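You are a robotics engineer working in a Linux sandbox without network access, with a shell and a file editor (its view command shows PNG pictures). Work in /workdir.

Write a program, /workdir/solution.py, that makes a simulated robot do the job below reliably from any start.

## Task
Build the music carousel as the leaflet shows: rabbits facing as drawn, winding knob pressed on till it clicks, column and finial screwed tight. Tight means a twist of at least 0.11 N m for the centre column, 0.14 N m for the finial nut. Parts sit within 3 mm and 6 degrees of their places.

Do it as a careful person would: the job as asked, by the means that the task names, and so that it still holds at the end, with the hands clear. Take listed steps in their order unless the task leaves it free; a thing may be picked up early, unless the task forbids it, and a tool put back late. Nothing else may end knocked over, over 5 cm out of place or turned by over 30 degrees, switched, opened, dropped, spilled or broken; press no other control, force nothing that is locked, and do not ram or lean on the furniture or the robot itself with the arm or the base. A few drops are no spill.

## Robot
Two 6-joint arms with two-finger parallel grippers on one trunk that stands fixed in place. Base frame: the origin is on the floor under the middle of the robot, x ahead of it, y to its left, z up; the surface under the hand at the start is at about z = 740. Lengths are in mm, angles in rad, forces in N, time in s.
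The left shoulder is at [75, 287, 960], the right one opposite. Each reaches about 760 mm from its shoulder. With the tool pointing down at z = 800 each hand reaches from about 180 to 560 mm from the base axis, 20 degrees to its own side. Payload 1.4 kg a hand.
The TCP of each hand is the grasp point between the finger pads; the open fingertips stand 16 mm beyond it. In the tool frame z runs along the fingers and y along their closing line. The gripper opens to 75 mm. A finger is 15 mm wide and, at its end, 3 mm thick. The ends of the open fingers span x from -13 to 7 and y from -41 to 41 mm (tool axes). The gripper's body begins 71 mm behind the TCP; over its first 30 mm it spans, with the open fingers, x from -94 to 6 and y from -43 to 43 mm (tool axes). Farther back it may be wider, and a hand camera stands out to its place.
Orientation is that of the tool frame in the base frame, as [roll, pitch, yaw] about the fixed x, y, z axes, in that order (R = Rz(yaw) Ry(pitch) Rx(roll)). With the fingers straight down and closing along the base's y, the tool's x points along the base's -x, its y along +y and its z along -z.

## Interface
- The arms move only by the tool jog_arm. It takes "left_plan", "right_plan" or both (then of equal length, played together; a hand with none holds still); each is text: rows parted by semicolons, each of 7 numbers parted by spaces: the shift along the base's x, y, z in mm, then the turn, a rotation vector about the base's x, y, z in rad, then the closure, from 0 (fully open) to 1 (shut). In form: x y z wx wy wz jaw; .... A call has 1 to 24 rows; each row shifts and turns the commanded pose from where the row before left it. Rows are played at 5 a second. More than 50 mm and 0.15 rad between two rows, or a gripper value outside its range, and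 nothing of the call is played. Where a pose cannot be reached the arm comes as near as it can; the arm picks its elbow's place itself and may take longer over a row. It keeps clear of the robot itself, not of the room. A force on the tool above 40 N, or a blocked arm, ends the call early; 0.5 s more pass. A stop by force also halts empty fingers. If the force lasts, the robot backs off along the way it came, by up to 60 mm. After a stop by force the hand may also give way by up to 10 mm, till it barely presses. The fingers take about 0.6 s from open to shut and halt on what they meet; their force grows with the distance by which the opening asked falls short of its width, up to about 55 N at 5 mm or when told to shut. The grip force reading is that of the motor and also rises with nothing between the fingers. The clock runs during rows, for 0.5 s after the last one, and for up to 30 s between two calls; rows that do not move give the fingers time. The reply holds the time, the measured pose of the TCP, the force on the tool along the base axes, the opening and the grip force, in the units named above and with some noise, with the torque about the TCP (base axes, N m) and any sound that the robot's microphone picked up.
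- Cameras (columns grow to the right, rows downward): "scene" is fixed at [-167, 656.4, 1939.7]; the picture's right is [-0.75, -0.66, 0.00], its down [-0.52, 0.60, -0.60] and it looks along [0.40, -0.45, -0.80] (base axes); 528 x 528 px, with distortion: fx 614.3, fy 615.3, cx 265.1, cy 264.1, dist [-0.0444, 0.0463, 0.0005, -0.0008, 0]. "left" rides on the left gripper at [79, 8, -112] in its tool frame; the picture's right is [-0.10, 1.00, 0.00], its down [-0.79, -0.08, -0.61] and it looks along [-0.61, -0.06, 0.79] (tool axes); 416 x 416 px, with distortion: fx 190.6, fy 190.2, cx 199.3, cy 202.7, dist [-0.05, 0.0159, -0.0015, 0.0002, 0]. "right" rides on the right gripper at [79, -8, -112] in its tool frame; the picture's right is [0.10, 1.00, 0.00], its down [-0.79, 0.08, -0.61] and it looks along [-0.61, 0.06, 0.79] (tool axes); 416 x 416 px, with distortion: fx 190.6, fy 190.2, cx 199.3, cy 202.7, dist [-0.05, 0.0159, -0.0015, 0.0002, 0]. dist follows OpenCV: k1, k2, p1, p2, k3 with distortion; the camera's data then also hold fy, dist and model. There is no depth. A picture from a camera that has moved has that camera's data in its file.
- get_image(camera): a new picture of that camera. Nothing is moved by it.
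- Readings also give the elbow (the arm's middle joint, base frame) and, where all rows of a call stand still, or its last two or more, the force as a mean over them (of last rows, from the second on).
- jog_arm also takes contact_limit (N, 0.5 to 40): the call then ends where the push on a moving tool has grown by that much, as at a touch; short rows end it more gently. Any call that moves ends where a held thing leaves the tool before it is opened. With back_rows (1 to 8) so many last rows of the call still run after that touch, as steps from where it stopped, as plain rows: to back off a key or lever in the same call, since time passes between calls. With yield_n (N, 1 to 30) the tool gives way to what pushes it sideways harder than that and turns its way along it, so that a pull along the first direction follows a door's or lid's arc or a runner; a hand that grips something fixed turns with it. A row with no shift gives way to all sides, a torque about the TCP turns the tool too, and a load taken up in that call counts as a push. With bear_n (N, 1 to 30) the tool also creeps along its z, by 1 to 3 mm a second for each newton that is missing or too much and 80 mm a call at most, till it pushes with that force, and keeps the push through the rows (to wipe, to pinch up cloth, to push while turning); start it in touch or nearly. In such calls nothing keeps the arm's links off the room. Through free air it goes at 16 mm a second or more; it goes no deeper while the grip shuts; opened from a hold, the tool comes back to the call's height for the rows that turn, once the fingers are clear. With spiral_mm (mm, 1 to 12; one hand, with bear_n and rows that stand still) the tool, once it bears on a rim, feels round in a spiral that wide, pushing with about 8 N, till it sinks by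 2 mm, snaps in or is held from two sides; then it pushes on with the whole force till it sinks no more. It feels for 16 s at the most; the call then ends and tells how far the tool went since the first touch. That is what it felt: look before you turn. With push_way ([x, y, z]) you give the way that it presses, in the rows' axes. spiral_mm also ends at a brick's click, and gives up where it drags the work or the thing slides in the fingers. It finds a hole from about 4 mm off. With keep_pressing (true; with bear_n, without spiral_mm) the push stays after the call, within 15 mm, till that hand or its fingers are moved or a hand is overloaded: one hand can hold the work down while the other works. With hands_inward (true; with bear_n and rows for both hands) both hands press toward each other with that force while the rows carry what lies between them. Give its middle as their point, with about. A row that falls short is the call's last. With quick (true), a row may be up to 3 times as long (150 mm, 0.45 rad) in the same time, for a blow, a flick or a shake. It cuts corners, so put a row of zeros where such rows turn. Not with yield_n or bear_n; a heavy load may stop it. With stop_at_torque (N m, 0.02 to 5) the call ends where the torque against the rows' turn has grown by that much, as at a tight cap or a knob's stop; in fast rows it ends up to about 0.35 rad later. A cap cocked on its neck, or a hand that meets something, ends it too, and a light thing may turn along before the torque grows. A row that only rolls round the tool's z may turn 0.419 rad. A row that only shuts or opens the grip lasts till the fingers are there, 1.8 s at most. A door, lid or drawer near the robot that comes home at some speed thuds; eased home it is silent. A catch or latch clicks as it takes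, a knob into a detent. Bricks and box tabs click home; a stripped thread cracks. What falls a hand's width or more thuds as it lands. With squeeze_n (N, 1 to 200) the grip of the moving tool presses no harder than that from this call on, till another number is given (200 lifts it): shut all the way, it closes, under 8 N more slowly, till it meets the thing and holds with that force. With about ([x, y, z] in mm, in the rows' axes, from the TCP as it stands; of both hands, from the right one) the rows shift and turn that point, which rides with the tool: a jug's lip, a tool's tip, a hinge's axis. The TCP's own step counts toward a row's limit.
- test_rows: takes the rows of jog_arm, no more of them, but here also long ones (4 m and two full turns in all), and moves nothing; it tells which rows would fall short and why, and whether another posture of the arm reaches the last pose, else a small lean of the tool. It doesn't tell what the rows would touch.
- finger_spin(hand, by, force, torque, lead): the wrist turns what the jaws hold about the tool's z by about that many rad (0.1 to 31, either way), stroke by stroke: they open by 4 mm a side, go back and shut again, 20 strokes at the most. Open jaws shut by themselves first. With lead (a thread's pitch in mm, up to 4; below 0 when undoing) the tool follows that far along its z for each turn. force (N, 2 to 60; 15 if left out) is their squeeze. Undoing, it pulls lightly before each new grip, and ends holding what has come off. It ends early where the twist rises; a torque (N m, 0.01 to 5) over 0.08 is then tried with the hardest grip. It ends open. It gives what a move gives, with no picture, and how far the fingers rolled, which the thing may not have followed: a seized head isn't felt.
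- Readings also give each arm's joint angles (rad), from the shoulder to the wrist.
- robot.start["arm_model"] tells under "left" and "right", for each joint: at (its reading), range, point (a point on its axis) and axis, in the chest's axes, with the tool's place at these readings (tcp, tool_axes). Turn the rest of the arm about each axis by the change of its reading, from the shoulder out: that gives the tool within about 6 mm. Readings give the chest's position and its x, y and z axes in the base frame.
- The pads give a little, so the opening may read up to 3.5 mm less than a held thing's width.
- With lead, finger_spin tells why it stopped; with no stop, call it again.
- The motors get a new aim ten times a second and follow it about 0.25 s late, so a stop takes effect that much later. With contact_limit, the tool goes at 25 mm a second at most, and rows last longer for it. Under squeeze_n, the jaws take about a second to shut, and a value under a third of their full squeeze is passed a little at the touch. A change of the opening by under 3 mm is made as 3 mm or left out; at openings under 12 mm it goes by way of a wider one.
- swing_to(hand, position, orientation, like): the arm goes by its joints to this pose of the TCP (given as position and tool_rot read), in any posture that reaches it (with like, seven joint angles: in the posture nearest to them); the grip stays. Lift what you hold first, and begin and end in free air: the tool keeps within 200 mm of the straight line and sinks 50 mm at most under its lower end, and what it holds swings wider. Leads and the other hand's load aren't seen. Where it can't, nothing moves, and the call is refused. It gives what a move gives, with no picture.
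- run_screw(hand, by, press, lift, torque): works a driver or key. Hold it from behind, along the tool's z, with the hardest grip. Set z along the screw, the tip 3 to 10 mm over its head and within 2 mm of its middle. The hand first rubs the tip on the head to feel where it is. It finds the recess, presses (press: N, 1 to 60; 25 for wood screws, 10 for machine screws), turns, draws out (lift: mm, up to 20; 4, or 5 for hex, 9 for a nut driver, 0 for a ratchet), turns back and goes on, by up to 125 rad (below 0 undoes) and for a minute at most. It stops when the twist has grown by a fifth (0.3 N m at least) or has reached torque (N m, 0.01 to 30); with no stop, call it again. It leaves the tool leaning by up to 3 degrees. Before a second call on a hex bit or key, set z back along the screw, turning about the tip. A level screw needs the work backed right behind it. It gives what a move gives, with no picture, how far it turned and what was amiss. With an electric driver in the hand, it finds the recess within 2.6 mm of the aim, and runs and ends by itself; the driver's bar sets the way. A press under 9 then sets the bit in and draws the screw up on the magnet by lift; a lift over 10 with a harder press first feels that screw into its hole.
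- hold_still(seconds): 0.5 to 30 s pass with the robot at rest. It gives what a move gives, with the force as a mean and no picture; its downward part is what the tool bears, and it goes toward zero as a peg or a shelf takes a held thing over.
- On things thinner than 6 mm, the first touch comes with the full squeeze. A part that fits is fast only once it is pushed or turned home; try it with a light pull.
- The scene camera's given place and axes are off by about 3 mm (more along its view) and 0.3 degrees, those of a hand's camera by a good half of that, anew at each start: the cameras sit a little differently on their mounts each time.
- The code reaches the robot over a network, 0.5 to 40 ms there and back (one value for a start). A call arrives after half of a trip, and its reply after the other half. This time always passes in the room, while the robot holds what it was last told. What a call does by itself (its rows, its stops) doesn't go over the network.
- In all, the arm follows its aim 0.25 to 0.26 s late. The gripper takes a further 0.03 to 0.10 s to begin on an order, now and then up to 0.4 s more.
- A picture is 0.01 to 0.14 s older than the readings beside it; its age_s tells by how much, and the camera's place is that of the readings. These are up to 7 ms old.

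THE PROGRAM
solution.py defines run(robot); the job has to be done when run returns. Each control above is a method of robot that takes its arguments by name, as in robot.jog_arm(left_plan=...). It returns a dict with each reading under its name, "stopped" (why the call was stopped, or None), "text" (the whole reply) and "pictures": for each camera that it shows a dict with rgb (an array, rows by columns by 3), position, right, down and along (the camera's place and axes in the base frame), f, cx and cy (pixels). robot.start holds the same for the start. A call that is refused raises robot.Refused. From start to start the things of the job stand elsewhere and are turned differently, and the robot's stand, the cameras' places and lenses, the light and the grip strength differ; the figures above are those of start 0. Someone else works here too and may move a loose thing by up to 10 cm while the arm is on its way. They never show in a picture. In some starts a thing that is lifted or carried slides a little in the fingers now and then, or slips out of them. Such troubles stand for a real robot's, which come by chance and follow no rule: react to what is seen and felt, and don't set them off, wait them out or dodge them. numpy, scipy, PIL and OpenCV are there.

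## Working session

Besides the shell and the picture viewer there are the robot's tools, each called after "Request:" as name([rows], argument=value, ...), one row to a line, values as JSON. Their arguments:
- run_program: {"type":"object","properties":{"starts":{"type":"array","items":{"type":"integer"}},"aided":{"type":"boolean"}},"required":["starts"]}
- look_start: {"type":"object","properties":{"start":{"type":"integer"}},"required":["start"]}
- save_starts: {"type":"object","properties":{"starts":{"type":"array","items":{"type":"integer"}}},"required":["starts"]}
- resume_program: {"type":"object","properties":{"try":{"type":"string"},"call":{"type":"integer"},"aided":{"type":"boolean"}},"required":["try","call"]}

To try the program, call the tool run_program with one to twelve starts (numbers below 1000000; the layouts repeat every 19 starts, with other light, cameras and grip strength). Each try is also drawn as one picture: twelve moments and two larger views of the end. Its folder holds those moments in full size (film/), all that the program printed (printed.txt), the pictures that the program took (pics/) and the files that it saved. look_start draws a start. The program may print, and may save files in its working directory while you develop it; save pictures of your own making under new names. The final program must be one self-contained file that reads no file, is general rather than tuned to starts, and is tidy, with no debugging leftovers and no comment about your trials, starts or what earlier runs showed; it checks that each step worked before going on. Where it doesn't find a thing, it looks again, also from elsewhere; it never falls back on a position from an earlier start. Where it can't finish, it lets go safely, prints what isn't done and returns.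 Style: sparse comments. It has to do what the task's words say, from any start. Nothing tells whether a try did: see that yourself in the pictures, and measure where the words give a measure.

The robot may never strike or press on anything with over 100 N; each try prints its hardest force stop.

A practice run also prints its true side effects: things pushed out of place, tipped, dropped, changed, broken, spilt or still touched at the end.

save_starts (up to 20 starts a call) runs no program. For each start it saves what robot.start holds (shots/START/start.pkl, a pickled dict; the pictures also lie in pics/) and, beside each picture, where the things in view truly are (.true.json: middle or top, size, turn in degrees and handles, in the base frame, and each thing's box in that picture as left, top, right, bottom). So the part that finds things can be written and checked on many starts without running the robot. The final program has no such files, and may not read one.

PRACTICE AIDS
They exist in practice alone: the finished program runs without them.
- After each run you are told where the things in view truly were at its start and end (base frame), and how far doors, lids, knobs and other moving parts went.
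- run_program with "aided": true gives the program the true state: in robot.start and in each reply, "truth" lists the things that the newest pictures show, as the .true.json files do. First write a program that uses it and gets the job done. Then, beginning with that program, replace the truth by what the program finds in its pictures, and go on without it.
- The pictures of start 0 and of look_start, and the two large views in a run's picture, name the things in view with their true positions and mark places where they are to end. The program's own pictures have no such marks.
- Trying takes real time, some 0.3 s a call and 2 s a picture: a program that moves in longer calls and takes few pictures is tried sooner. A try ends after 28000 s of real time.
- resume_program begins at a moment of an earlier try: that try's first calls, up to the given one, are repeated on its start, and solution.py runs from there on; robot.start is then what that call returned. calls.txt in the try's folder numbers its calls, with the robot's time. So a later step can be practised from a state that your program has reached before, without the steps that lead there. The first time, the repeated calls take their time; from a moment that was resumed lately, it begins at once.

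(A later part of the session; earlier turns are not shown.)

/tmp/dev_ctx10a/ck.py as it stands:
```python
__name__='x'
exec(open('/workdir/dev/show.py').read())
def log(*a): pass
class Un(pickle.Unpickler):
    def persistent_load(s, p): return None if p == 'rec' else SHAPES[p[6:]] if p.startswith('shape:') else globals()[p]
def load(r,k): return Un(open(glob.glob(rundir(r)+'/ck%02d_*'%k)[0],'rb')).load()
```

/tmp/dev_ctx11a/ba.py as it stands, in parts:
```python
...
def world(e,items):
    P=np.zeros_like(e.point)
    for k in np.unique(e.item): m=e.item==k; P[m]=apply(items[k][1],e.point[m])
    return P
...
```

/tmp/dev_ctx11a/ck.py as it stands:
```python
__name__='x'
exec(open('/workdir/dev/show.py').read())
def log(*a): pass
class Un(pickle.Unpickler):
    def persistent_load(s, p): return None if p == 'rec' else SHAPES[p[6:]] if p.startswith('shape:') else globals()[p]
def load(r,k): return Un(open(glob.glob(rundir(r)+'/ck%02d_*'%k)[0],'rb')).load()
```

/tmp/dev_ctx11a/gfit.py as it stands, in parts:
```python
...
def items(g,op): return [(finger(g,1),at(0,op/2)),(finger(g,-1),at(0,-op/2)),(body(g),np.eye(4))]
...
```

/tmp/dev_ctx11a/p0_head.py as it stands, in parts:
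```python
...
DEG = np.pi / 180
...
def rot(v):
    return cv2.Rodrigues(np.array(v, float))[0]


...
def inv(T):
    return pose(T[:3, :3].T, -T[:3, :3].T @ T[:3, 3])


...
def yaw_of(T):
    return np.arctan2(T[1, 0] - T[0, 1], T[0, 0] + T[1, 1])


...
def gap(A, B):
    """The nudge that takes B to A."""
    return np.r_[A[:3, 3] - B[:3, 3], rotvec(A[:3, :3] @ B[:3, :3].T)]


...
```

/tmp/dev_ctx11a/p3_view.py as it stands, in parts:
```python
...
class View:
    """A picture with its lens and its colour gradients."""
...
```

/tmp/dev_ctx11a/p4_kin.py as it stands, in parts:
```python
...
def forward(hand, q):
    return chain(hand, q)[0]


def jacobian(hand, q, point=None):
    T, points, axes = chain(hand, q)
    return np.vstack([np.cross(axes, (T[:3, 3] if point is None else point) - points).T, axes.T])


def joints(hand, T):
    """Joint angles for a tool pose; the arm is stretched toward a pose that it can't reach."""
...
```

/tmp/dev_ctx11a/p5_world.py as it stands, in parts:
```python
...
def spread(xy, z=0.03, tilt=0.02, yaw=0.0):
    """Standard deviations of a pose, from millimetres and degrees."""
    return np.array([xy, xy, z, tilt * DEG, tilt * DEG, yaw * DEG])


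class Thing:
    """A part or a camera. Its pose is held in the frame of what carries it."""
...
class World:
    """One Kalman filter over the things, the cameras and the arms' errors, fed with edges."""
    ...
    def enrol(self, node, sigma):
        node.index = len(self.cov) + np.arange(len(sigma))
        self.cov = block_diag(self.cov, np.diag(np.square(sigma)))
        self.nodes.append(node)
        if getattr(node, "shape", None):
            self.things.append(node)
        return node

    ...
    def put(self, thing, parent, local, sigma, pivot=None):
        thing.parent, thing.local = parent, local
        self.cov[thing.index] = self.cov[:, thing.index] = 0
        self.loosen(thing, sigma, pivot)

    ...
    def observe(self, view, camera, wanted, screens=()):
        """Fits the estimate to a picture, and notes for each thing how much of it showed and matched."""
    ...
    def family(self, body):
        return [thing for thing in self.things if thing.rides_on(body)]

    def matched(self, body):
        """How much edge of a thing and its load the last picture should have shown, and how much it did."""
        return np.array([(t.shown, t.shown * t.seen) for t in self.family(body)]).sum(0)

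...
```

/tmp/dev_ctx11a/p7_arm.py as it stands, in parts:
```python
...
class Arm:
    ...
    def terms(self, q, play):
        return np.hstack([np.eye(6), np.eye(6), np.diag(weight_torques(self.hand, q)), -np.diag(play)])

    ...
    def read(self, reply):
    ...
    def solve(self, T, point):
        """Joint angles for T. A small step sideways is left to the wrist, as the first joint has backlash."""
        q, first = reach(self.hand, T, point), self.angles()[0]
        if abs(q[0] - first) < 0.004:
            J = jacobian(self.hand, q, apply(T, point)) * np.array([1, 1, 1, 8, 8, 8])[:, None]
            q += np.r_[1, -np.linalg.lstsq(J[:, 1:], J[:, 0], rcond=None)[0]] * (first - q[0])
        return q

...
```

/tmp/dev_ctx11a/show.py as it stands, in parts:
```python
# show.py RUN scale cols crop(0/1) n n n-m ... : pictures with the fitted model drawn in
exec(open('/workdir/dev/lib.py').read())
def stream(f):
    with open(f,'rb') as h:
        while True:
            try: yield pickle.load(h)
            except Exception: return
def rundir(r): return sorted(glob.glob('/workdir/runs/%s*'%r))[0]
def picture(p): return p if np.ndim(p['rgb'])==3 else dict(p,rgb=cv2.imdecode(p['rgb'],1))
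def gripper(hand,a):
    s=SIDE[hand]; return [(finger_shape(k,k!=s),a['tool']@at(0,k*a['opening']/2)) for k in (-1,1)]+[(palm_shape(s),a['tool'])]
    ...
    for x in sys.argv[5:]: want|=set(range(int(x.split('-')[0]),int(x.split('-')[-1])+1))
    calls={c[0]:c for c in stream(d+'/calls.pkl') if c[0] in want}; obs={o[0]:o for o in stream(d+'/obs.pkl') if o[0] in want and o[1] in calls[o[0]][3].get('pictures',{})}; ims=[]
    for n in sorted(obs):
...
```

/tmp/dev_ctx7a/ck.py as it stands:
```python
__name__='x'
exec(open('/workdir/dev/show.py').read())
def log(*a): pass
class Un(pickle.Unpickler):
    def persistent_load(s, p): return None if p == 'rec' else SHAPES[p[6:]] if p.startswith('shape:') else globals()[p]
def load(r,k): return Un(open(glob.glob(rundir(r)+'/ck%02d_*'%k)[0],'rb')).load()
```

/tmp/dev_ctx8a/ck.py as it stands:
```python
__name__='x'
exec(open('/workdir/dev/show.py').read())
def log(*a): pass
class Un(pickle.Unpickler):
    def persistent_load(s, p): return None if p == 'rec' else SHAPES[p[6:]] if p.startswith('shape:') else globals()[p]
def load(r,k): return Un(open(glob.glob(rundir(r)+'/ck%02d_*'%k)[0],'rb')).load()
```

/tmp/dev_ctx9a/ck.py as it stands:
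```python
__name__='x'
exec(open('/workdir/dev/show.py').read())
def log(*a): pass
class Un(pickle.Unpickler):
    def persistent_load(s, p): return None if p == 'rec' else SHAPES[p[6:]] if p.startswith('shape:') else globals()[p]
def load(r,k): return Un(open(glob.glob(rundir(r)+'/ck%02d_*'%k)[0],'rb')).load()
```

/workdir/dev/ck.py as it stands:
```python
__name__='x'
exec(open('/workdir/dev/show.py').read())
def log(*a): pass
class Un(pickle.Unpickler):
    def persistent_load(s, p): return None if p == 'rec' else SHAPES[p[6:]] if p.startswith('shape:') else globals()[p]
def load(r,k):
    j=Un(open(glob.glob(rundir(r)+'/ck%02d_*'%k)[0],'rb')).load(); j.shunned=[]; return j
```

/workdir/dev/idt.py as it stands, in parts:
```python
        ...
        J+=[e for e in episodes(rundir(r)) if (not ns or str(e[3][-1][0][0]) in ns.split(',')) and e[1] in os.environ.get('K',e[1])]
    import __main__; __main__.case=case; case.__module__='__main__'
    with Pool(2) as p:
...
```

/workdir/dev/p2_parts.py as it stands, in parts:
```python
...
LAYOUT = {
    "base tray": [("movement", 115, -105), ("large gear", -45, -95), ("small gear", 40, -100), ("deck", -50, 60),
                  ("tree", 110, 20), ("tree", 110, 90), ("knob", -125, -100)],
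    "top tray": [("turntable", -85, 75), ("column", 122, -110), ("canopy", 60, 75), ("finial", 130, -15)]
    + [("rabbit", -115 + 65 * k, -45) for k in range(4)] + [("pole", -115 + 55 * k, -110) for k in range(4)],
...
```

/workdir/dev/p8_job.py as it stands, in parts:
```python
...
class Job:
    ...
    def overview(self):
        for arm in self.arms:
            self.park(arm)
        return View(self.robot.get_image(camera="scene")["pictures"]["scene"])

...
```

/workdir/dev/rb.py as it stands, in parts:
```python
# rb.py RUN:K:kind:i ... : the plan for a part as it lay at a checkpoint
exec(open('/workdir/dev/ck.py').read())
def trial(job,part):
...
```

View /workdir/v/b.png

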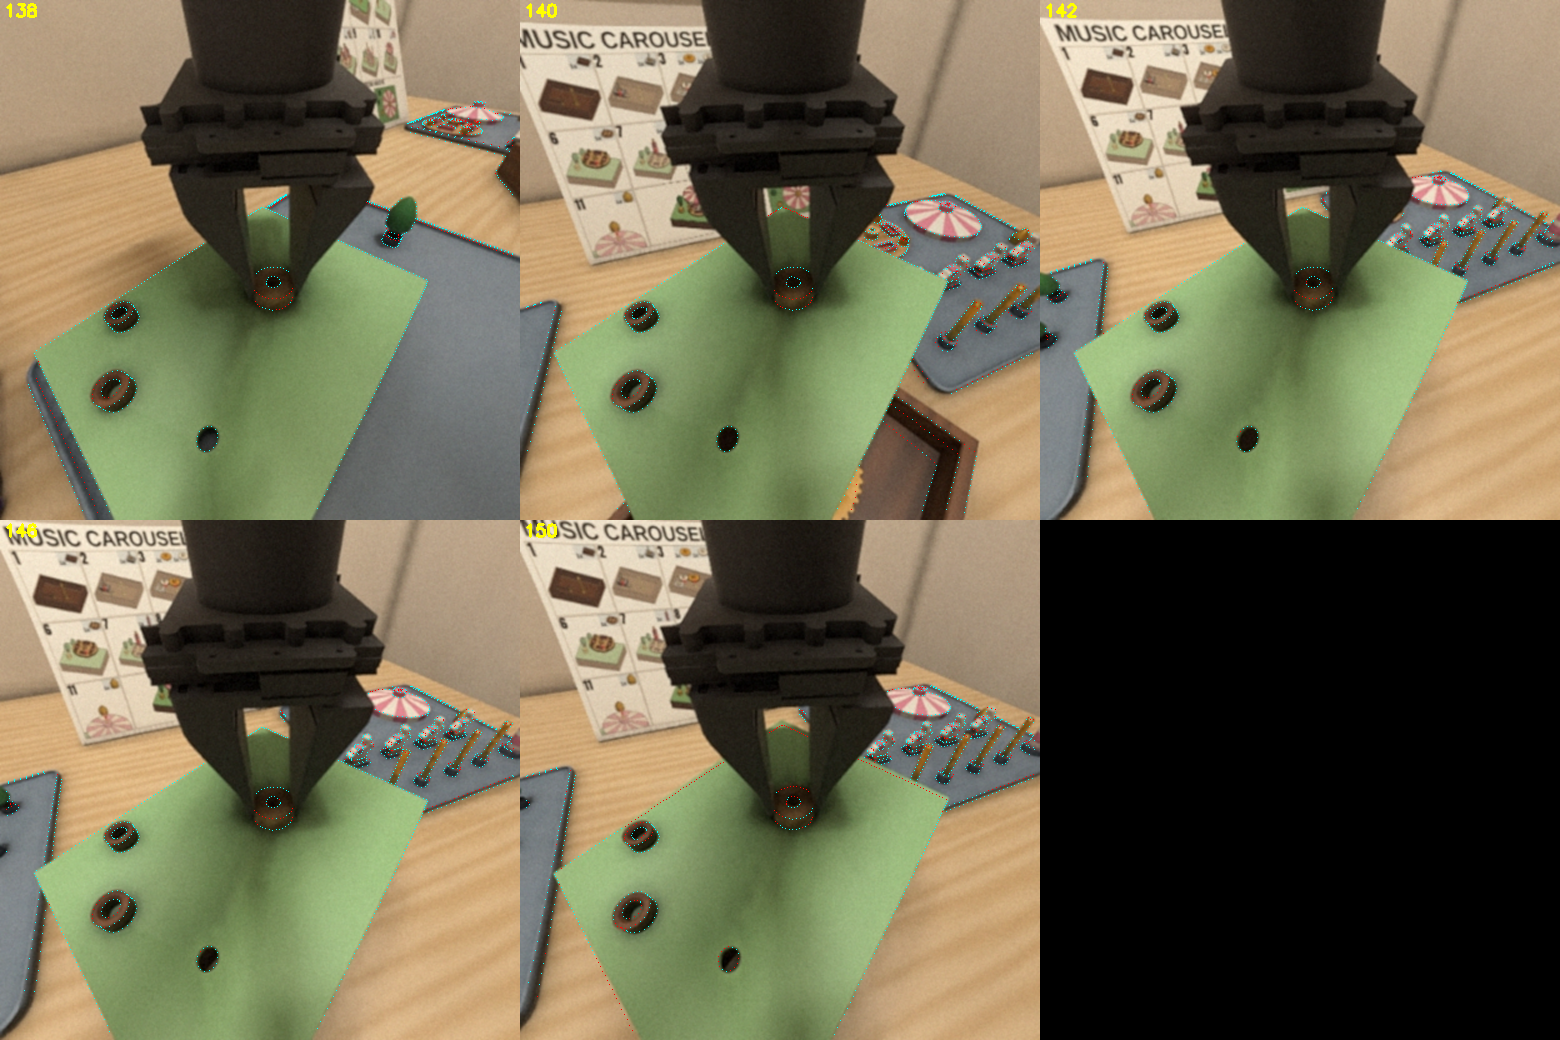

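View /workdir/v/a.png

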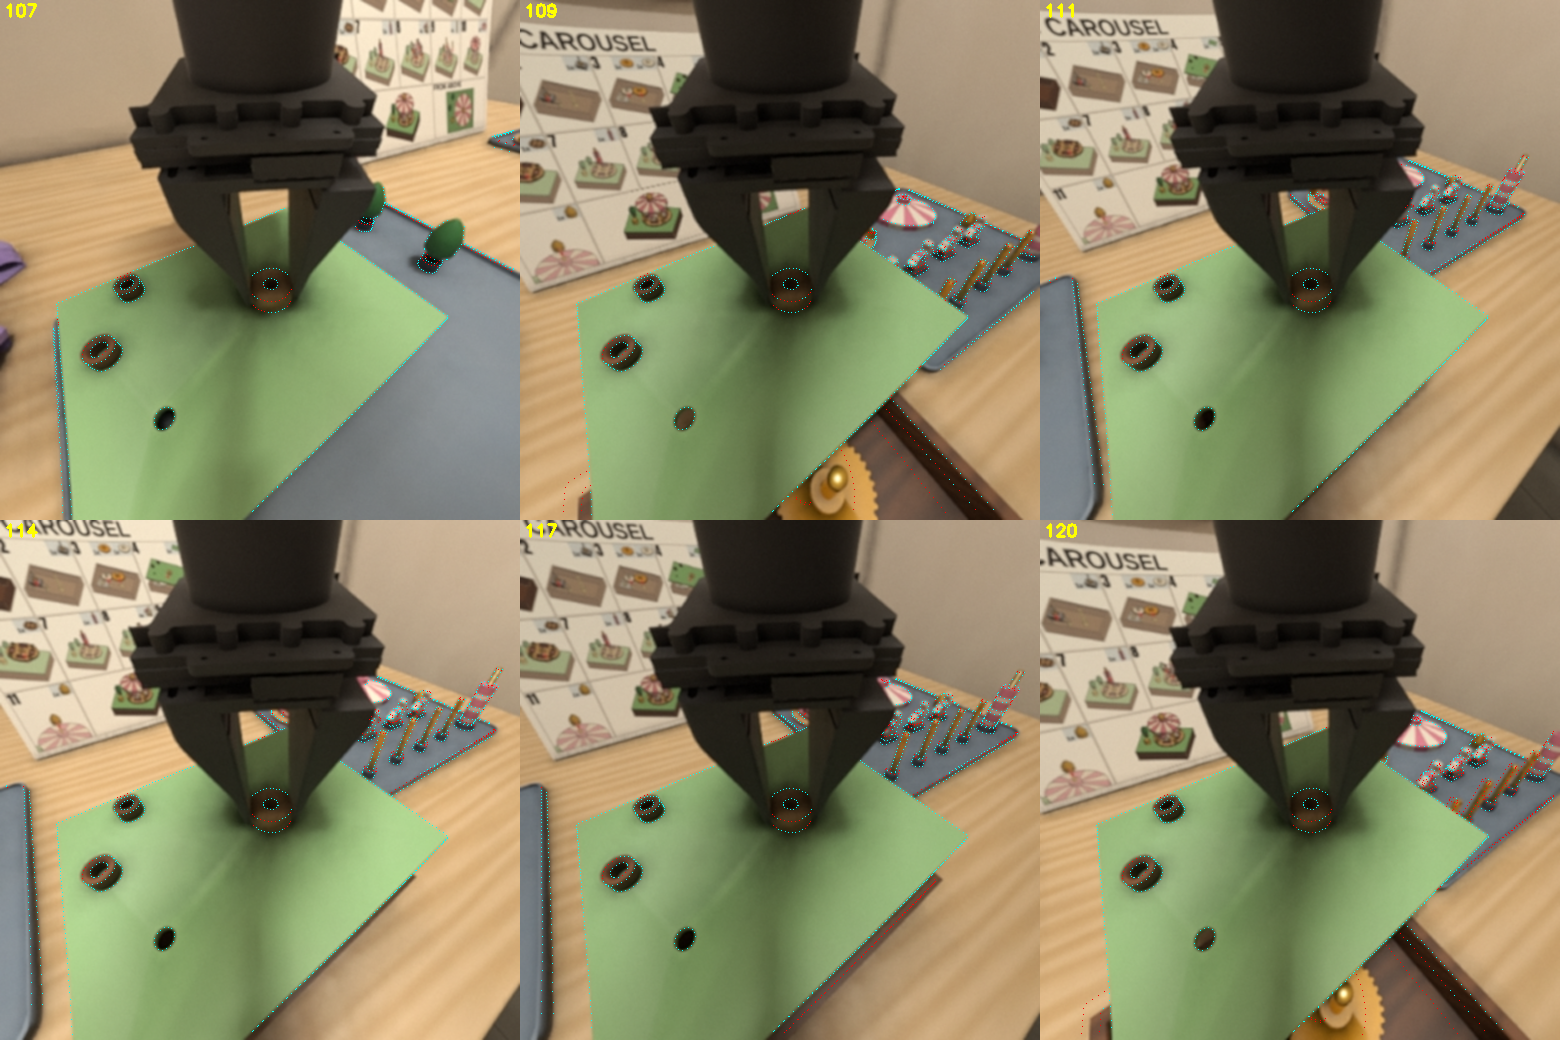

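```bash
cd /workdir && cat > dev/mf.py <<'E'
# mf.py RUN n0 n1 : per picture, the shift of each body that fits the picture best (camera as estimated before / after)
__name__='x'
exec(open('/workdir/dev/show.py').read())
def log(*a): pass
d=rundir(sys.argv[1]); n0,n1=int(sys.argv[2]),int(sys.argv[3])
calls={c[0]:c for c in stream(d+'/calls.pkl') if n0-1<=c[0]<=n1}; obs={}
for o in stream(d+'/obs.pkl'):
    if n0<=o[0]<=n1 and calls[o[0]][1]=='get_image': obs.setdefault(o[0],o)
for n,o in obs.items():
    _,hand,before,cam,st,_=o; pic=calls[n][3]['pictures'][hand]; view=View(picture(pic)); out=[]
    names=[t[0] for t in st['things']]; ib=[names.index(k) for k in('case','base tray','top tray')]
    for b in ib:
        if st['things'][b][3]<25: out.append('%s -'%names[b][:4]); continue
        w=World(); B=st['things'][b][1]
        body=w.enrol(Thing(names[b],None,B),spread(7,3,0.02,2))
        for k,(kd,T,_,_) in enumerate(st['things']):
            if k==b: continue
            L=inv(B)@T; on=abs(L[0,3])<(90 if b==ib[0] else 150) and abs(L[1,3])<(70 if b==ib[0] else 150) and k not in ib and not any(a['held']==k for a in st['arms'].values())
            w.enrol(Thing(kd,body,L) if on else Thing(kd,None,T),np.zeros(6))
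        g=[Thing('finger',None,T,s) for s,T in gripper(hand,st['arms'][hand])] if hand!='scene' else []
        w.observe(view,Thing('camera',None,cam),w.family(body),g); sh,se=w.matched(body)
        out.append('%s %s %d/%d'%(names[b][:4],(gap(body.local,B)*[1,1,1,0,0,57])[[0,1,2,5]].round(1),se,sh))
    C=st['things'][ib[0]][1]
    print(n,hand[0],'age %.2f'%pic.get('age_s',0),'upd',(gap(cam,before)*[1,1,1,57,57,57]).round(1),'case',C[:2,3].round(1),round(yaw_of(C)/DEG,1),'|',' | '.join(out))
E
python dev/mf.py 033_start133 84 160 2>&1 | cut -c1-230; echo; python dev/mf.py 033_start136 90 135 2>&1 | cut -c1-230
```

```text
85 l age 0.09 upd [-0.1  0.1 -0.2  0.  -0.   0. ] case [351.   -3.4] -60.5 | case [ 0.3 -1.2 -0.1  0.2] 77/90 | base [-0.1  0.1  0.1 -0.1] 353/461 | top  [-3.7 -1.4 -0.   1.9] 45/55
87 l age 0.08 upd [-0.1  0.2  0.2 -0.  -0.1  0.1] case [351.1  -3.3] -60.5 | case [ 0.6 -0.7 -0.7  0.4] 79/93 | base [ 0.  -0.1 -0.1 -0.1] 392/501 | top  -
89 l age 0.10 upd [-0.  -0.1 -0.1 -0.1  0.  -0. ] case [351.1  -3.3] -60.5 | case [ 0.2 -1.8 -0.6  0.4] 54/59 | base [-0.   0.2  0.  -0.1] 405/471 | top  -
91 l age 0.09 upd [ 0.3  1.7 -0.4  0.6 -0.   0.1] case [350.4  -3.1] -60.2 | case [-0.   0.   0.1  0. ] 461/670 | base [ 0.2 -1.2  1.8 -0.2] 15/27 | top  [ 0.9 -3.8 -1.3 -0. ] 83/104
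95 l age 0.10 upd [ 0.  -0.1 -0.5 -0.   0.  -0. ] case [350.3  -3. ] -60.2 | case [-0.   0.1  0.1  0. ] 456/668 | base - | top  [ 0.7 -2.8 -0.6 -0.1] 105/130
98 l age 0.09 upd [ 0.1  0.2  0.3  0.1 -0.   0.1] case [350.2  -3.1] -60.2 | case [ 0.  -0.  -0.1  0. ] 479/686 | base - | top  [ 0.7 -2.5 -0.7 -0.2] 116/150
102 l age 0.10 upd [ 0.  -0.1 -0.7  0.  -0.   0. ] case [350.1  -3. ] -60.2 | case [-0.   0.1  0.1  0. ] 520/754 | base [ 0.1 -0.9  1.8 -0.1] 15/25 | top  [ 0.  -0.9 -0.2  0.1] 80/100
104 l age 0.07 upd [ 0.2 -0.3 -0.  -0.8 -0.3  0. ] case [350.3  -2.7] -60.2 | case [ 0.3  4.7  0.6 -0.7] 31/33 | base [-0.1 -0.   0.1 -0. ] 631/717 | top  [ 0.3 -2.3 -0.2  0.2] 185/244
107 l age 0.10 upd [-0.  -0.7 -0.3 -0.2 -0.   0. ] case [350.2  -2.7] -60.2 | case - | base [-0.  0.  0. -0.] 697/804 | top  [ 0.7 -4.1 -0.6 -0. ] 134/187
109 l age 0.09 upd [-0.1 -0.  -0.1 -0.   0.   0. ] case [350.2  -2.7] -60.2 | case - | base [-0.  0.  0. -0.] 692/803 | top  [ 0.9 -5.3 -0.7  0.1] 137/190
111 l age 0.09 upd [-0.  -0.  -0.2  0.   0.  -0. ] case [350.2  -2.7] -60.2 | case - | base [-0.  -0.   0.1  0. ] 697/806 | top  [ 1.  -5.  -0.5  0.1] 136/189
113 l age 0.07 upd [ 0.1  0.1 -0.  -0.  -0.  -0. ] case [350.1  -2.7] -60.2 | case - | base [ 0.  -0.1  0.   0. ] 678/767 | top  [ 1.1 -4.3 -0.6  0.2] 134/190
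119 s age 0.09 upd [-0.1  2.3 -0.1 -0.1  0.  -0.1] case [349.8  -3.1] -60.2 | case [-0.3 -1.4 -1.9 -0.4] 81/181 | base [-0.9 -1.3  3.4 -0.1] 311/437 | top  [-0.6  1.   2.7  0. ] 648/719
121 l age 0.08 upd [ 0.2 -1.4 -0.  -0.5 -0.1  0.3] case [349.7  -3. ] -60.2 | case - | base [-0.  0.  0. -0.] 399/422 | top  -
123 l age 0.10 upd [ 0.6 -0.1  0.  -0.2 -0.1  0.2] case [349.8  -3. ] -60.2 | case - | base [ 0.1 -0.2 -0.1 -0. ] 758/807 | top  -
125 l age 0.09 upd [-0.1 -0.7 -0.1 -0.3  0.1  0.1] case [349.8  -3. ] -60.2 | case - | base [ 0.  -0.2 -0.1 -0. ] 565/611 | top  -
127 l age 0.07 upd [-0.1  1.6 -0.6 -0.3 -0.2 -0.1] case [350.1  -3. ] -60.3 | case [ 0.4 -2.7 -1.3 -0.1] 61/88 | base [-0.1 -0.2  0.2 -0.1] 734/796 | top  [-0.2  0.8  0.1  0. ] 150/204
129 l age 0.07 upd [ 0.3 -1.1  0.2 -0.  -0.   0. ] case [349.8  -3.1] -60.3 | case [ 0.2  4.5  0.2 -0.9] 27/28 | base [-0. -0.  0.  0.] 656/731 | top  [ 0.3 -2.7 -0.1  0.2] 176/236
134 l age 0.10 upd [-0.  -0.4 -0.2 -0.   0.  -0. ] case [349.8  -3.1] -60.3 | case - | base [-0.  0.  0. -0.] 703/815 | top  [ 0.6 -3.2 -0.3  0.1] 133/189
136 l age 0.08 upd [-0.   0.   0.1  0.   0.   0. ] case [349.8  -3.1] -60.3 | case - | base [ 0. -0. -0.  0.] 698/791 | top  [ 0.2 -1.8 -0.   0.2] 135/189
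138 l age 0.08 upd [ 0.1  0.1 -0.2 -0.  -0.   0. ] case [349.7  -3.1] -60.3 | case - | base [-0.2 -0.1  0.1  0. ] 185/211 | top  [ 0.3 -1.2 -0.1  0.2] 159/215
140 l age 0.10 upd [-1.   1.  -1.7  0.8  0.6  0.3] case [347.8  -1.2] -61.2 | case [ 2.5 -5.8  1.3  0.9] 83/89 | base [ 1.8  0.9 -0.9 -0. ] 34/43 | top  [ 0.8 -2.3 -0.8  0.1] 437/508
142 l age 0.09 upd [ 0.7 -0.5 -0.3  0.  -0.6 -0.2] case [347.8  -1.2] -61.2 | case - | base [ 2.   1.7 -1.8  0.1] 81/92 | top  [-0.  -0.1 -0.  -0. ] 422/483
146 l age 0.10 upd [-0.1 -0.1 -0.1  0.  -0.  -0.1] case [347.8  -1.2] -61.2 | case - | base [ 3.2  2.2 -2.4  0.1] 71/81 | top  [ 0.  -0.1 -0.  -0. ] 419/483
150 l age 0.08 upd [ 0.3  0.4  2.3 -0.1 -0.3 -0. ] case [347.8  -1.2] -61.2 | case - | base [ 3.6  1.7 -2.3  0.2] 60/74 | top  [ 0.2 -0.3 -0.5  0. ] 409/480
153 l age 0.07 upd [-0.1  0.5 -2.8  0.6  0.5  0.3] case [347.8  -0.6] -61.1 | case [ 2.7 -4.9  2.2  0.8] 86/87 | base [ 2.4  0.8 -0.6  0. ] 27/36 | top  [ 0.5 -1.5 -0.7  0. ] 426/479
155 l age 0.07 upd [ 0.3 -0.5 -0.3 -0.  -0.4 -0.2] case [347.9  -0.6] -61.1 | case - | base [ 2.4  1.8 -2.   0.1] 80/88 | top  [-0.  0.  0. -0.] 434/492
158 l age 0.10 upd [ 0.  -0.   0.2  0.  -0.  -0. ] case [347.9  -0.6] -61.1 | case - | base [ 2.3  1.6 -1.8  0.1] 68/77 | top  [ 0.  -0.1 -0.1 -0. ] 410/482

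90 l age 0.04 upd [-0.1 -0.   0.  -0.  -0.   0. ] case [357.6  -9.5] -86.3 | case [ 0. -0. -0. -0.] 517/733 | base [ 0.6  0.3 -0.5 -0.1] 129/146 | top  [ 0.7 -1.1 -0.5  0. ] 423/506
93 l age 0.03 upd [-0.2  0.1  0.2  0.   0.  -0. ] case [357.7  -9.5] -86.3 | case [ 0. -0.  0.  0.] 535/782 | base [-0.1  0.  -0.   0.2] 128/150 | top  [ 0.6 -0.9 -0.4  0. ] 392/474
97 l age 0.04 upd [ 0.1 -0.3 -0.4  0.  -0.1  0.1] case [357.6  -9.5] -86.3 | case [-0.  0.  0.  0.] 553/763 | base [ 0.8  0.4 -0.6 -0.1] 139/157 | top  [ 0.5 -0.8 -0.3  0. ] 404/481
99 l age 0.03 upd [ 0.7 -0.6  0.2 -0.6 -0.4 -0. ] case [357.5  -9.4] -86.3 | case - | base [ 0. -0.  0.  0.] 793/858 | top  [ 1.  -1.9 -0.6  0.4] 52/60
103 l age 0.04 upd [-0.2 -0.  -0.1 -0.1  0.1 -0. ] case [357.5  -9.4] -86.3 | case - | base [ 0. -0.  0.  0.] 816/917 | top  -
105 l age 0.04 upd [ 0.  -0.1 -0.1 -0.  -0.   0. ] case [357.4  -9.4] -86.3 | case - | base [-0.  0.  0. -0.] 829/906 | top  -
107 l age 0.05 upd [-0.2  0.1 -0.1 -0.   0.1  0. ] case [357.4  -9.4] -86.3 | case - | base [-0.3 -0.4 -0.   0.2] 219/234 | top  [ 0.5 -0.7 -0.5  0.2] 26/29
109 l age 0.04 upd [-1.6 -1.8 -1.3 -0.1  0.5  0.5] case [357.4  -8.4] -86.4 | case [-8.9 -7.7  1.6  0.5] 81/99 | base - | top  [-10.9  -5.3   5.4  -0.1] 411/490
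111 l age 0.03 upd [-0.3  0.9  2.4  0.1 -0.2 -0.5] case [357.2  -6.9] -86.6 | case - | base [ 0.7  0.6 -0.8  0.1] 58/67 | top  [ 7.4  4.3  2.  -0.2] 367/455
114 l age 0.04 upd [-0.2 -0.1 -0.3  0.1  0.  -0. ] case [357.3  -6.7] -86.6 | case - | base [ 0.6  0.6 -1.  -0. ] 53/66 | top  [-0.4  1.   0.6  0. ] 380/474
117 l age 0.04 upd [ 0.7  0.3  0.2  0.  -0.2  0.2] case [357.3  -6.7] -86.6 | case [-2.7 -4.6  0.6  0.3] 53/63 | base [ 0.2  0.2 -0.5 -0.1] 44/58 | top  [-0.2  0.5  0.2  0.1] 395/488
120 l age 0.02 upd [-0.4 -1.1 -1.3  0.3  0.   1.1] case [357.   -5.6] -86.6 | case [-7.8 -6.7  2.7  0.9] 77/91 | base - | top  [-2.6  1.7  1.   0.8] 431/494
122 l age 0.03 upd [-0.2  0.4  0.7 -0.  -0.1 -0.9] case [355.7  -5.4] -86.7 | case - | base [ 2.1  0.5 -0.7 -0. ] 58/67 | top  [-0.4  0.9  0.5 -0. ] 368/452
126 l age 0.03 upd [-0.2 -0.1 -0.3  0.   0.1 -0. ] case [355.7  -5.4] -86.7 | case - | base [ 1.2  0.6 -0.7  0. ] 52/65 | top  [-0.2  0.5  0.3  0. ] 369/452
130 l age 0.03 upd [-0.1  0.   0.2  0.  -0.  -0.1] case [355.7  -5.4] -86.7 | case - | base [ 0.8  0.7 -1.1  0. ] 54/66 | top  [-0.2  0.5  0.2  0. ] 374/462
132 l age 0.02 upd [ 0.1  0.   0.1  0.  -0.   0. ] case [355.7  -5.4] -86.7 | case - | base [ 1.5  0.6 -0.9  0. ] 55/68 | top  [-0.3  0.6  0.3  0. ] 378/468
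135 l age 0.03 upd [ 0.8  0.3  0.1  0.1 -0.2  0.2] case [355.6  -5.4] -86.5 | case [ 0.3 -4.8  0.7  0.1] 130/136 | base [ 0.1  0.4 -0.8 -0. ] 51/65 | top  [-0.1  0.1  0.   0. ] 379/474
```

```bash
cd /workdir && cat > dev/df.py <<'E'
# df.py RUN... : with the deck held, the camera fitted freely to the world as it was before, against the arm model as it was before
__name__='x'
exec(open('/workdir/dev/ck.py').read())
from multiprocessing import Pool
def one(r):
    d=rundir(r); job=load(r,4); n0=int(glob.glob(d+'/ck04_*')[0][:-4].split('_')[-1]); out=[]
    calls={c[0]:c for c in stream(d+'/calls.pkl') if n0<=c[0]<=n0+60}; obs={}
    for o in stream(d+'/obs.pkl'):
        if n0<o[0]<=n0+60 and calls[o[0]][1]=='get_image': obs.setdefault(o[0],o)
    kd=[t.kind for t in job.world.things].index('deck'); base=None; count=0
    for n,o in obs.items():
        _,hand,before,cam,st,_=o
        if hand=='scene': continue
        A=st['arms'][hand]; arm=[a for a in job.arms if a.hand==hand][0]
        if A['held']!=kd:
            if count: break
            base=st; continue
        count+=1
        if count>7: break
        view=View(picture(calls[n][3]['pictures'][hand])); E=base['arms'][hand]['errors'].copy()
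        q=A['q']+arm.terms(A['q'],A['play'])@E; T=forward(hand,q); C=T@base['arms'][hand]['mount']
        w=World()
        for k,(kind,U,_,_) in enumerate(base['things']):
            if k!=kd: w.enrol(Thing(kind,None,U),np.zeros(6))
        tool=w.enrol(Thing('tool',None,T),spread(6,3,0.6,0.6)); c=Thing('camera',tool,base['arms'][hand]['mount'])
        g=[Thing('finger',tool,inv(A['tool'])@U,s) for s,U in gripper(hand,A)]+[Thing('deck',tool,inv(A['tool'])@st['things'][kd][1])]
        best=None
        for rep in range(3):
            w.put(tool,None,T,spread(6,3,0.6,0.6)); w.observe(view,c,w.things,g)
            sc=sum(t.shown*t.seen for t in w.things)
            if best is None or sc>best[0]: best=sc,tool.local,[(int(t.shown),round(float(t.seen),2)) for t in w.things if t.kind in('case','base tray','top tray')]
        dd=gap(best[1],T); H=rot([0,0,-q[0]]); dq=np.linalg.solve(jacobian(hand,q),dd)
        out.append('%s %d q %s | rad,lat,z %s rot %s | dq mrad %s %s'%(r[-3:],n,q.round(1),(H@dd[:3]).round(1),(H@dd[3:]*57).round(1),(dq*1000).round().astype(int),best[2]))
    return '\n'.join(out)
import __main__; __main__.one=one; one.__module__='__main__'
with Pool(2) as p:
    for r in p.imap(one,sys.argv[1:]): print(r+'\n',flush=True)
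E
python dev/df.py 033_start136 033_start133 033_start144 033_start131 033_start134 033_start137 2>&1 | cut -c1-200
```

```text
136 107 q [0.1 1.  1.  1.  0.1 0.5] | rad,lat,z [-0.2  0.6 -0.4] rot [-0.1  0.2 -0. ] | dq mrad [ 2  5 -8  7  2  2] [(0, 0.0), (186, 0.95), (25, 0.92)]
136 109 q [-0.8  1.1  0.5  1.3 -0.  -0.3] | rad,lat,z [ 2.1  9.  -4.7] rot [0.5 0.5 0.6] | dq mrad [ 15  53 -87  42  -8   5] [(75, 0.93), (0, 0.0), (196, 0.9)]
136 111 q [-0.8  0.8  1.2  1.1 -0.  -0.3] | rad,lat,z [-0.3  1.9 -1. ] rot [ 0.7  0.5 -0.1] | dq mrad [ -1   9 -12  11 -12   2] [(10, 0.51), (68, 0.89), (177, 0.85)]
136 114 q [-0.8  0.8  1.2  1.  -0.  -0.3] | rad,lat,z [-1.2  2.  -1.8] rot [ 0.7  0.4 -0. ] | dq mrad [  0   4   0   3 -11   2] [(67, 0.94), (66, 0.83), (192, 0.83)]
136 117 q [-0.8  0.8  1.3  1.  -0.  -0.3] | rad,lat,z [-0.9  4.1 -1.3] rot [0.7 0.3 0.2] | dq mrad [  4   3   1   2 -12   3] [(62, 0.85), (65, 0.79), (195, 0.85)]
136 120 q [-0.8  1.1  0.5  1.3 -0.  -0.3] | rad,lat,z [ 2.6  9.9 -4.8] rot [0.6 0.5 0.7] | dq mrad [  16   61 -102   49   -9    5] [(73, 0.94), (0, 0.0), (211, 0.89)]
136 122 q [-0.8  0.8  1.2  1.1 -0.  -0.3] | rad,lat,z [-0.6  2.1 -1.2] rot [0.6 0.4 0. ] | dq mrad [  0   7  -7   8 -11   1] [(23, 0.82), (65, 0.89), (177, 0.86)]

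133 138 q [0.2 0.9 1.3 0.9 0.1 0.8] | rad,lat,z [ 0.4  0.3 -0.3] rot [-0.   0.2 -0. ] | dq mrad [ 1  5 -8  6  0  1] [(18, 0.92), (181, 0.88), (93, 0.84)]
133 140 q [-0.7  1.2  0.4  1.4 -0.1 -0.4] | rad,lat,z [-6.6  3.6 -5.2] rot [0.5 0.5 0.1] | dq mrad [   4 -153  327 -166   -9    3] [(80, 1.0), (43, 0.85), (153, 0.91)]
133 142 q [-0.8  0.7  1.2  1.1 -0.1 -0.5] | rad,lat,z [-0.3  1.8 -1. ] rot [ 1.   0.2 -0.1] | dq mrad [ -3   3  -1   2 -18   1] [(0, 0.0), (82, 0.91), (171, 0.9)]
133 146 q [-0.8  0.7  1.3  1.  -0.1 -0.5] | rad,lat,z [-0.3  1.7 -0.9] rot [ 1.   0.2 -0.1] | dq mrad [ -3   3  -3   3 -17   2] [(0, 0.0), (74, 0.88), (166, 0.9)]
133 150 q [-0.8  0.7  1.3  1.  -0.  -0.5] | rad,lat,z [-0.3  2.8  2.5] rot [ 1.  -0.  -0.1] | dq mrad [ -1  -4  -4   8 -17   4] [(0, 0.0), (74, 0.84), (179, 0.87)]
133 153 q [-0.7  1.2  0.5  1.4 -0.  -0.4] | rad,lat,z [-5.1  4.1 -5.1] rot [0.8 0.4 0.1] | dq mrad [  3 -81 179 -92 -14   3] [(87, 0.98), (35, 0.8), (144, 0.91)]
133 155 q [-0.8  0.7  1.2  1.1 -0.  -0.5] | rad,lat,z [-0.2  1.7 -1.1] rot [ 1.   0.2 -0.1] | dq mrad [ -3   4  -2   2 -17   1] [(0, 0.0), (81, 0.94), (182, 0.89)]

144 113 q [0.1 1.1 0.9 1.  0.2 0.7] | rad,lat,z [ 0.4  1.1 -1. ] rot [-0.1  0.8 -0.1] | dq mrad [  3  24 -44  33   2   4] [(0, 0.0), (219, 0.85), (92, 0.92)]
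144 115 q [-0.8  1.2  0.3  1.4 -0.1 -0.4] | rad,lat,z [ 4.5 10.  -2.9] rot [-0.2  0.7  0.1] | dq mrad [  20  247 -486  250    7   18] [(71, 0.93), (43, 0.93), (149, 0.97)]
144 117 q [-0.9  0.7  1.3  1.  -0.1 -0.5] | rad,lat,z [ -5.  -10.6  -1.9] rot [ 0.2  1.  -0.9] | dq mrad [-25  -1   9  11  -5  -9] [(0, 0.0), (75, 0.95), (198, 0.94)]
144 120 q [-0.8  0.7  1.3  0.9 -0.1 -0.5] | rad,lat,z [ -5.  -10.7  -2. ] rot [ 0.1  1.  -1.1] | dq mrad [-25  -2  10   9  -3  -6] [(57, 0.06), (79, 0.95), (234, 0.94)]
144 123 q [-0.8  0.7  1.4  0.8 -0.1 -0.5] | rad,lat,z [ -5.1 -11.2  -1.2] rot [ 0.1  0.8 -1.2] | dq mrad [-26  -6  13   6  -2  -4] [(0, 0.0), (72, 0.93), (230, 0.8)]
144 126 q [-0.8  1.1  0.4  1.3  0.  -0.2] | rad,lat,z [ 2.3  8.5 -1.4] rot [0.1 0.6 0.2] | dq mrad [  16   80 -154   84    1   12] [(85, 1.0), (0, 0.0), (117, 0.93)]
144 128 q [-0.8  1.   0.7  1.4  0.  -0.2] | rad,lat,z [-1.1  2.  -1.2] rot [-0.2  0.6 -0.4] | dq mrad [  5  14 -20  18   4  12] [(0, 0.0), (48, 0.79), (101, 0.9)]

131 98 q [0.1 1.1 0.9 1.1 0.1 0.7] | rad,lat,z [-0.5  0.5 -0.6] rot [0.  0.3 0. ] | dq mrad [  1   7 -11  10   0   1] [(0, 0.0), (191, 0.96), (89, 0.93)]
131 100 q [-0.8  1.1  0.5  1.3 -0.  -0.2] | rad,lat,z [-2.5  1.1 -3.1] rot [ 1.1  0.5 -0.1] | dq mrad [ -4 -14  39 -17 -19   1] [(68, 0.99), (0, 0.0), (197, 0.91)]
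131 102 q [-0.8  0.7  1.3  1.  -0.  -0.3] | rad,lat,z [-1.5  1.8 -3.2] rot [ 0.9  0.7 -0.2] | dq mrad [ -2   9  -3   6 -16   3] [(127, 0.98), (37, 0.91), (119, 0.87)]
131 106 q [-0.8  0.7  1.3  1.  -0.  -0.3] | rad,lat,z [-2.   2.3 -3.9] rot [ 1.   0.7 -0.2] | dq mrad [ -2   7   3   1 -17   5] [(0, 0.0), (13, 0.93), (132, 0.87)]
131 108 q [-0.8  0.7  1.3  1.  -0.  -0.3] | rad,lat,z [-2.4  1.3 -4.2] rot [ 1.   0.6 -0.1] | dq mrad [ -4   5   9  -3 -18   0] [(11, 0.66), (14, 0.94), (126, 0.89)]
131 111 q [-0.8  0.8  1.4  0.8 -0.  -0.3] | rad,lat,z [-2.   1.3 -4.3] rot [ 0.9  0.5 -0.3] | dq mrad [ -3   7   6  -4 -15   4] [(47, 0.8), (0, 0.0), (175, 0.9)]

134 101 q [0.2 1.1 0.9 1.  0.2 0.7] | rad,lat,z [ 0.   0.2 -0.4] rot [ 0.   0.2 -0. ] | dq mrad [  0   7 -11   9   0   1] [(0, 0.0), (216, 0.85), (71, 0.9)]
134 103 q [-0.7  1.   0.7  1.2 -0.1 -0.4] | rad,lat,z [-1.5  1.1 -2.4] rot [ 0.4  0.4 -0. ] | dq mrad [ 0  1  8 -2 -7  2] [(65, 0.89), (4, 0.96), (166, 0.92)]
134 105 q [-0.8  0.6  1.4  0.9 -0.1 -0.5] | rad,lat,z [-1.1  1.1 -3. ] rot [ 0.6  0.4 -0.1] | dq mrad [ -2   5   3  -1 -11   2] [(91, 0.25), (43, 0.85), (183, 0.89)]
134 108 q [-0.8  0.6  1.4  0.8 -0.1 -0.5] | rad,lat,z [-6.6  0.2 -4. ] rot [0.  0.2 0.7] | dq mrad [  0 -19  47 -24  -3 -11] [(91, 0.48), (39, 0.56), (203, 0.81)]
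134 111 q [-0.8  0.7  1.5  0.7 -0.1 -0.5] | rad,lat,z [-1.5  1.6 -2.7] rot [ 0.6  0.4 -0. ] | dq mrad [ -1   4   3  -2 -11   2] [(132, 0.49), (9, 0.65), (249, 0.88)]

137 107 q [0.1 1.1 1.  0.9 0.2 0.7] | rad,lat,z [-0.5  0.2 -0.4] rot [0.  0.2 0. ] | dq mrad [ 0  3 -4  5  0  0] [(0, 0.0), (220, 0.87), (94, 0.88)]
137 109 q [-0.8  1.1  0.6  1.2 -0.1 -0.3] | rad,lat,z [-0.6 -0.4 -1.9] rot [ 0.3  0.2 -0.1] | dq mrad [-3  0  8 -5 -5  1] [(63, 0.91), (46, 0.92), (213, 0.93)]
137 111 q [-0.9  0.7  1.4  0.9 -0.1 -0.4] | rad,lat,z [-0.8 -1.1 -1.7] rot [ 0.4  0.3 -0.1] | dq mrad [-5  3  1  1 -8 -2] [(91, 0.19), (73, 0.88), (189, 0.9)]
137 115 q [-0.8  0.6  1.4  0.8 -0.1 -0.4] | rad,lat,z [-0.5 -0.9 -2.2] rot [ 0.5  0.3 -0.1] | dq mrad [-5  5  0  0 -9 -1] [(95, 0.25), (75, 0.88), (193, 0.89)]
137 118 q [-0.8  0.7  1.5  0.7 -0.1 -0.4] | rad,lat,z [-0.7 -0.4 -1.8] rot [ 0.4  0.2 -0.1] | dq mrad [-4  4  1 -1 -8  0] [(128, 0.61), (55, 0.82), (231, 0.87)]
```

```bash
cd /workdir && cat > /tmp/rd.py <<'E'
exec(open('/workdir/dev/ck.py').read())
np.set_printoptions(precision=3,suppress=True,linewidth=200)
for r,a,b in (('033_start144',112,130),('033_start136',106,122)):
    d=rundir(r); job=load(r,4); arm=job.arms[0]
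    for c in stream(d+'/calls.pkl'):
        if c[0]>b: break
        if c[0]<a: continue
        R=c[3]
        if c[1]=='get_image':
            v=View(picture(R['pictures']['left'])); T=v.given@inv(arm.mount); print(c[0],'pic',T[:3,3].round(1),joints('left',T),R.get('time_s'))
        else:
            print(c[0],'jog',np.array(R['left_position']),np.array(R['left_joint angles'])[[0,1,3,4,5,6]],R['left_contact_force'],R['left_moment'],R['time_s'],len(c[2]['left_plan'].split(';')))
    print()
E
python /tmp/rd.py; awk '/step 4 /{f=1} /step 5 /{f=0} f' runs/033_start144/log.txt | grep -v settle | cut -c1-150
```

```text
112 jog [547.  336.3 785.4] [-0.061  1.134  0.843  1.108  1.438 -0.707] [-1.0, 0.0, -1.7] [-0.01, 0.05, 0.0] 172.2 5
113 pic [546.3 335.8 785.7] [0.061 1.131 0.851 1.104 0.132 0.706] None
114 jog [409.6 -53.  873.9] [0.794 1.215 0.332 1.489 1.691 0.426] [0.2, -1.7, -0.4] [-0.01, 0.03, 0.0] 177.7 21
115 pic [409.2 -53.2 874.2] [-0.795  1.223  0.313  1.499 -0.121 -0.425] None
116 jog [331.9 -25.8 879.6] [0.874 0.693 1.272 1.072 1.695 0.494] [0.8, -0.9, 0.1] [0.0, 0.02, 0.0] 182.0 14
117 pic [331.7 -25.8 879.7] [-0.876  0.693  1.273  1.072 -0.125 -0.494] None
118 jog [341.1 -22.7 862. ] [0.855 0.705 1.323 0.993 1.696 0.497] [-0.2, -1.2, -0.2] [-0.01, 0.01, 0.03] 185.3 5
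119 jog [341.1 -22.  861.1] [0.855 0.707 1.323 0.995 1.7   0.501] [-0.5, -0.8, -0.9] [0.0, 0.05, -0.04] 186.2 2
120 pic [340.6 -22.1 861.3] [-0.856  0.708  1.322  0.997 -0.131 -0.502] None
121 jog [340.3 -21.7 851.7] [0.855 0.712 1.354 0.956 1.7   0.501] [0.5, -0.5, 1.1] [-0.02, -0.03, -0.01] 189.7 9
122 jog [338.  -20.8 847.2] [0.857 0.703 1.386 0.929 1.693 0.489] [-4.0, 0.8, 19.7] [-0.03, -0.21, 0.1] 192.8 13
123 pic [337.5 -21.3 847.5] [-0.858  0.704  1.385  0.93  -0.123 -0.49 ] None
124 jog [336.5 -19.4 849.7] [0.857 0.702 1.381 0.944 1.691 0.487] [-0.5, 0.6, -1.0] [-0.03, 0.02, -0.02] 195.6 4
125 jog [400.9 -66.2 879.6] [0.808 1.157 0.424 1.412 1.583 0.204] [-4.2, 5.1, -1.5] [0.0, -0.01, -0.02] 200.1 19
126 pic [400.4 -66.5 879.4] [-0.809  1.158  0.422  1.414 -0.013 -0.205] None
127 jog [346.7 -30.1 881.6] [0.838 1.052 0.651 1.524 1.581 0.227] [-1.9, 3.1, -2.0] [0.01, 0.02, 0.01] 204.5 10
128 pic [346.  -30.3 881.5] [-0.839  1.053  0.651  1.523 -0.011 -0.227] None
129 jog [344.9 -29.6 862.1] [0.838 1.107 0.637 1.522 1.578 0.225] [-1.0, 1.4, -0.8] [0.02, -0.01, 0.0] 207.8 5
130 jog [344.7 -29.5 862.2] [0.838 1.107 0.637 1.522 1.578 0.225] [-1.7, 1.2, -1.2] [-0.04, -0.01, -0.03] 209.0 3

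106 jog [523.4 374.4 790.2] [-0.127  1.049  0.998  1.044  1.522 -0.539] [0.3, 0.6, -1.5] [-0.01, -0.03, 0.03] 164.8 5
107 pic [523.3 374.4 790.2] [0.128 1.046 1.002 1.04  0.049 0.541] None
108 jog [427.9 -48.  870.9] [0.749 1.147 0.478 1.353 1.62  0.286] [1.3, -0.2, -0.5] [0.01, 0.05, 0.01] 171.4 24
109 pic [427.6 -47.8 870.8] [-0.75   1.141  0.49   1.346 -0.05  -0.285] None
110 jog [350.7 -14.2 876. ] [0.81  0.759 1.18  1.129 1.616 0.323] [1.7, -0.1, -0.3] [0.03, -0.02, 0.02] 176.0 12
111 pic [350.6 -14.1 875.6] [-0.81   0.758  1.183  1.126 -0.047 -0.323] None
112 jog [352.7 -15.1 862.1] [0.803 0.778 1.203 1.087 1.607 0.333] [-0.8, -0.2, -0.4] [0.02, -0.01, -0.04] 179.1 4
113 jog [355.2 -13.2 858. ] [0.796 0.778 1.22  1.066 1.607 0.333] [0.9, -0.2, -0.4] [0.02, -0.01, -0.03] 180.0 2
114 pic [355.1 -13.2 857.9] [-0.796  0.776  1.223  1.063 -0.038 -0.333] None
115 jog [356.1 -13.1 853.8] [0.794 0.777 1.239 1.042 1.607 0.333] [1.3, -1.6, 4.2] [-0.03, 0.04, -0.02] 183.5 9
116 jog [356.5 -13.8 853.9] [0.794 0.766 1.255 1.023 1.606 0.328] [-1.3, 1.1, 0.5] [-0.05, -0.02, 0.02] 186.8 14
117 pic [356.3 -13.7 853.6] [-0.795  0.765  1.259  1.02  -0.036 -0.327] None
118 jog [354.5 -12.4 856.6] [0.792 0.77  1.239 1.051 1.599 0.326] [-0.5, 1.8, -0.7] [-0.01, 0.03, 0.01] 189.1 3
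119 jog [423.6 -51.1 874.5] [0.754 1.15  0.456 1.372 1.604 0.279] [-1.7, 1.5, -0.7] [0.01, -0.03, -0.02] 192.3 13
120 pic [423.4 -50.8 874.5] [-0.755  1.143  0.472  1.363 -0.034 -0.279] None
121 jog [352.8 -12.4 873.5] [0.798 0.764 1.182 1.122 1.6   0.305] [0.7, 0.1, -0.6] [0.02, 0.0, 0.03] 196.3 12
122 pic [352.9 -12.5 873.2] [-0.799  0.763  1.186  1.119 -0.031 -0.304] None

[104 158s] ==== step 4 mount deck real 234
[104 158s] way deck 1.46 left [14.   0.1  1.1  0.9  0.9  0.2  0.7] [14.  -0.8  0.8  1.5  0.7 -0.1 -0.5]
[106 165s] seen deck 0.94 444.77 0.23
[109 168s] align [0.73 1.06 0.8 ]
[111 170s] grip 25.2 25.7 [ 0.15 -0.09 -0.98 -0.22 -0.56 -0.26] 0.88
[113 172s] held 0.86 430.56 [ 0.13  0.01 -0.74 -0.24 -0.76 -0.22] 25.2
[117 182s] poor top tray 500.52 107.91
[117 182s]   moved top tray 107.91 434.17 492.13 [ 7.85  2.36  0.   -0.02  0.    0.26]
[117 182s] held 0.85 423.86 [ 0.05  0.03 -0.59 -0.19 -0.76 -0.22] 25.2
[120 186s] align [-0.57  0.4   0.72]
[121 190s] entered [ 0.21  0.03 43.77] level 50
[123 193s]   moved deck 22.76 352.62 412.09 [ -2.24  -3.01   2.88  -0.79 -18.68 -14.66]
[123 193s] down [ 3.49 -2.08 42.98] 0.86 (array([ -0.13,  -0.05, -81.42]), 0.02)
[126 200s] poor top tray 237.9 25.58
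[126 200s]   moved top tray 25.58 272.18 305.78 [-25.89  -2.54  -0.01   0.01  -0.    -1.15]
[128 204s] poor top tray 281.1 40.2
[128 204s]   moved top tray 40.2 224.83 255.74 [11.34 -1.27 -0.    0.01 -0.    0.59]
[132 210s] align [-5.21  6.05  2.92]
[136 215s] align [-4.63  5.15  3.26]
[140 219s] align [-4.78  5.27  2.23]
[141 223s] entered [ 2.04 -1.13 47.64] level 50
[142 226s] jiggled [-0.68  0.92 42.78]
[144 229s] down [-0.34 -0.74  0.69] 0.91 (array([ -0.12,  -0.02, -81.39]), 0.35)
[148 234s] placed deck [-0.19 -0.91 -0.18 -0.33  0.12 -0.12] 0.91 376.8 -0.17
```

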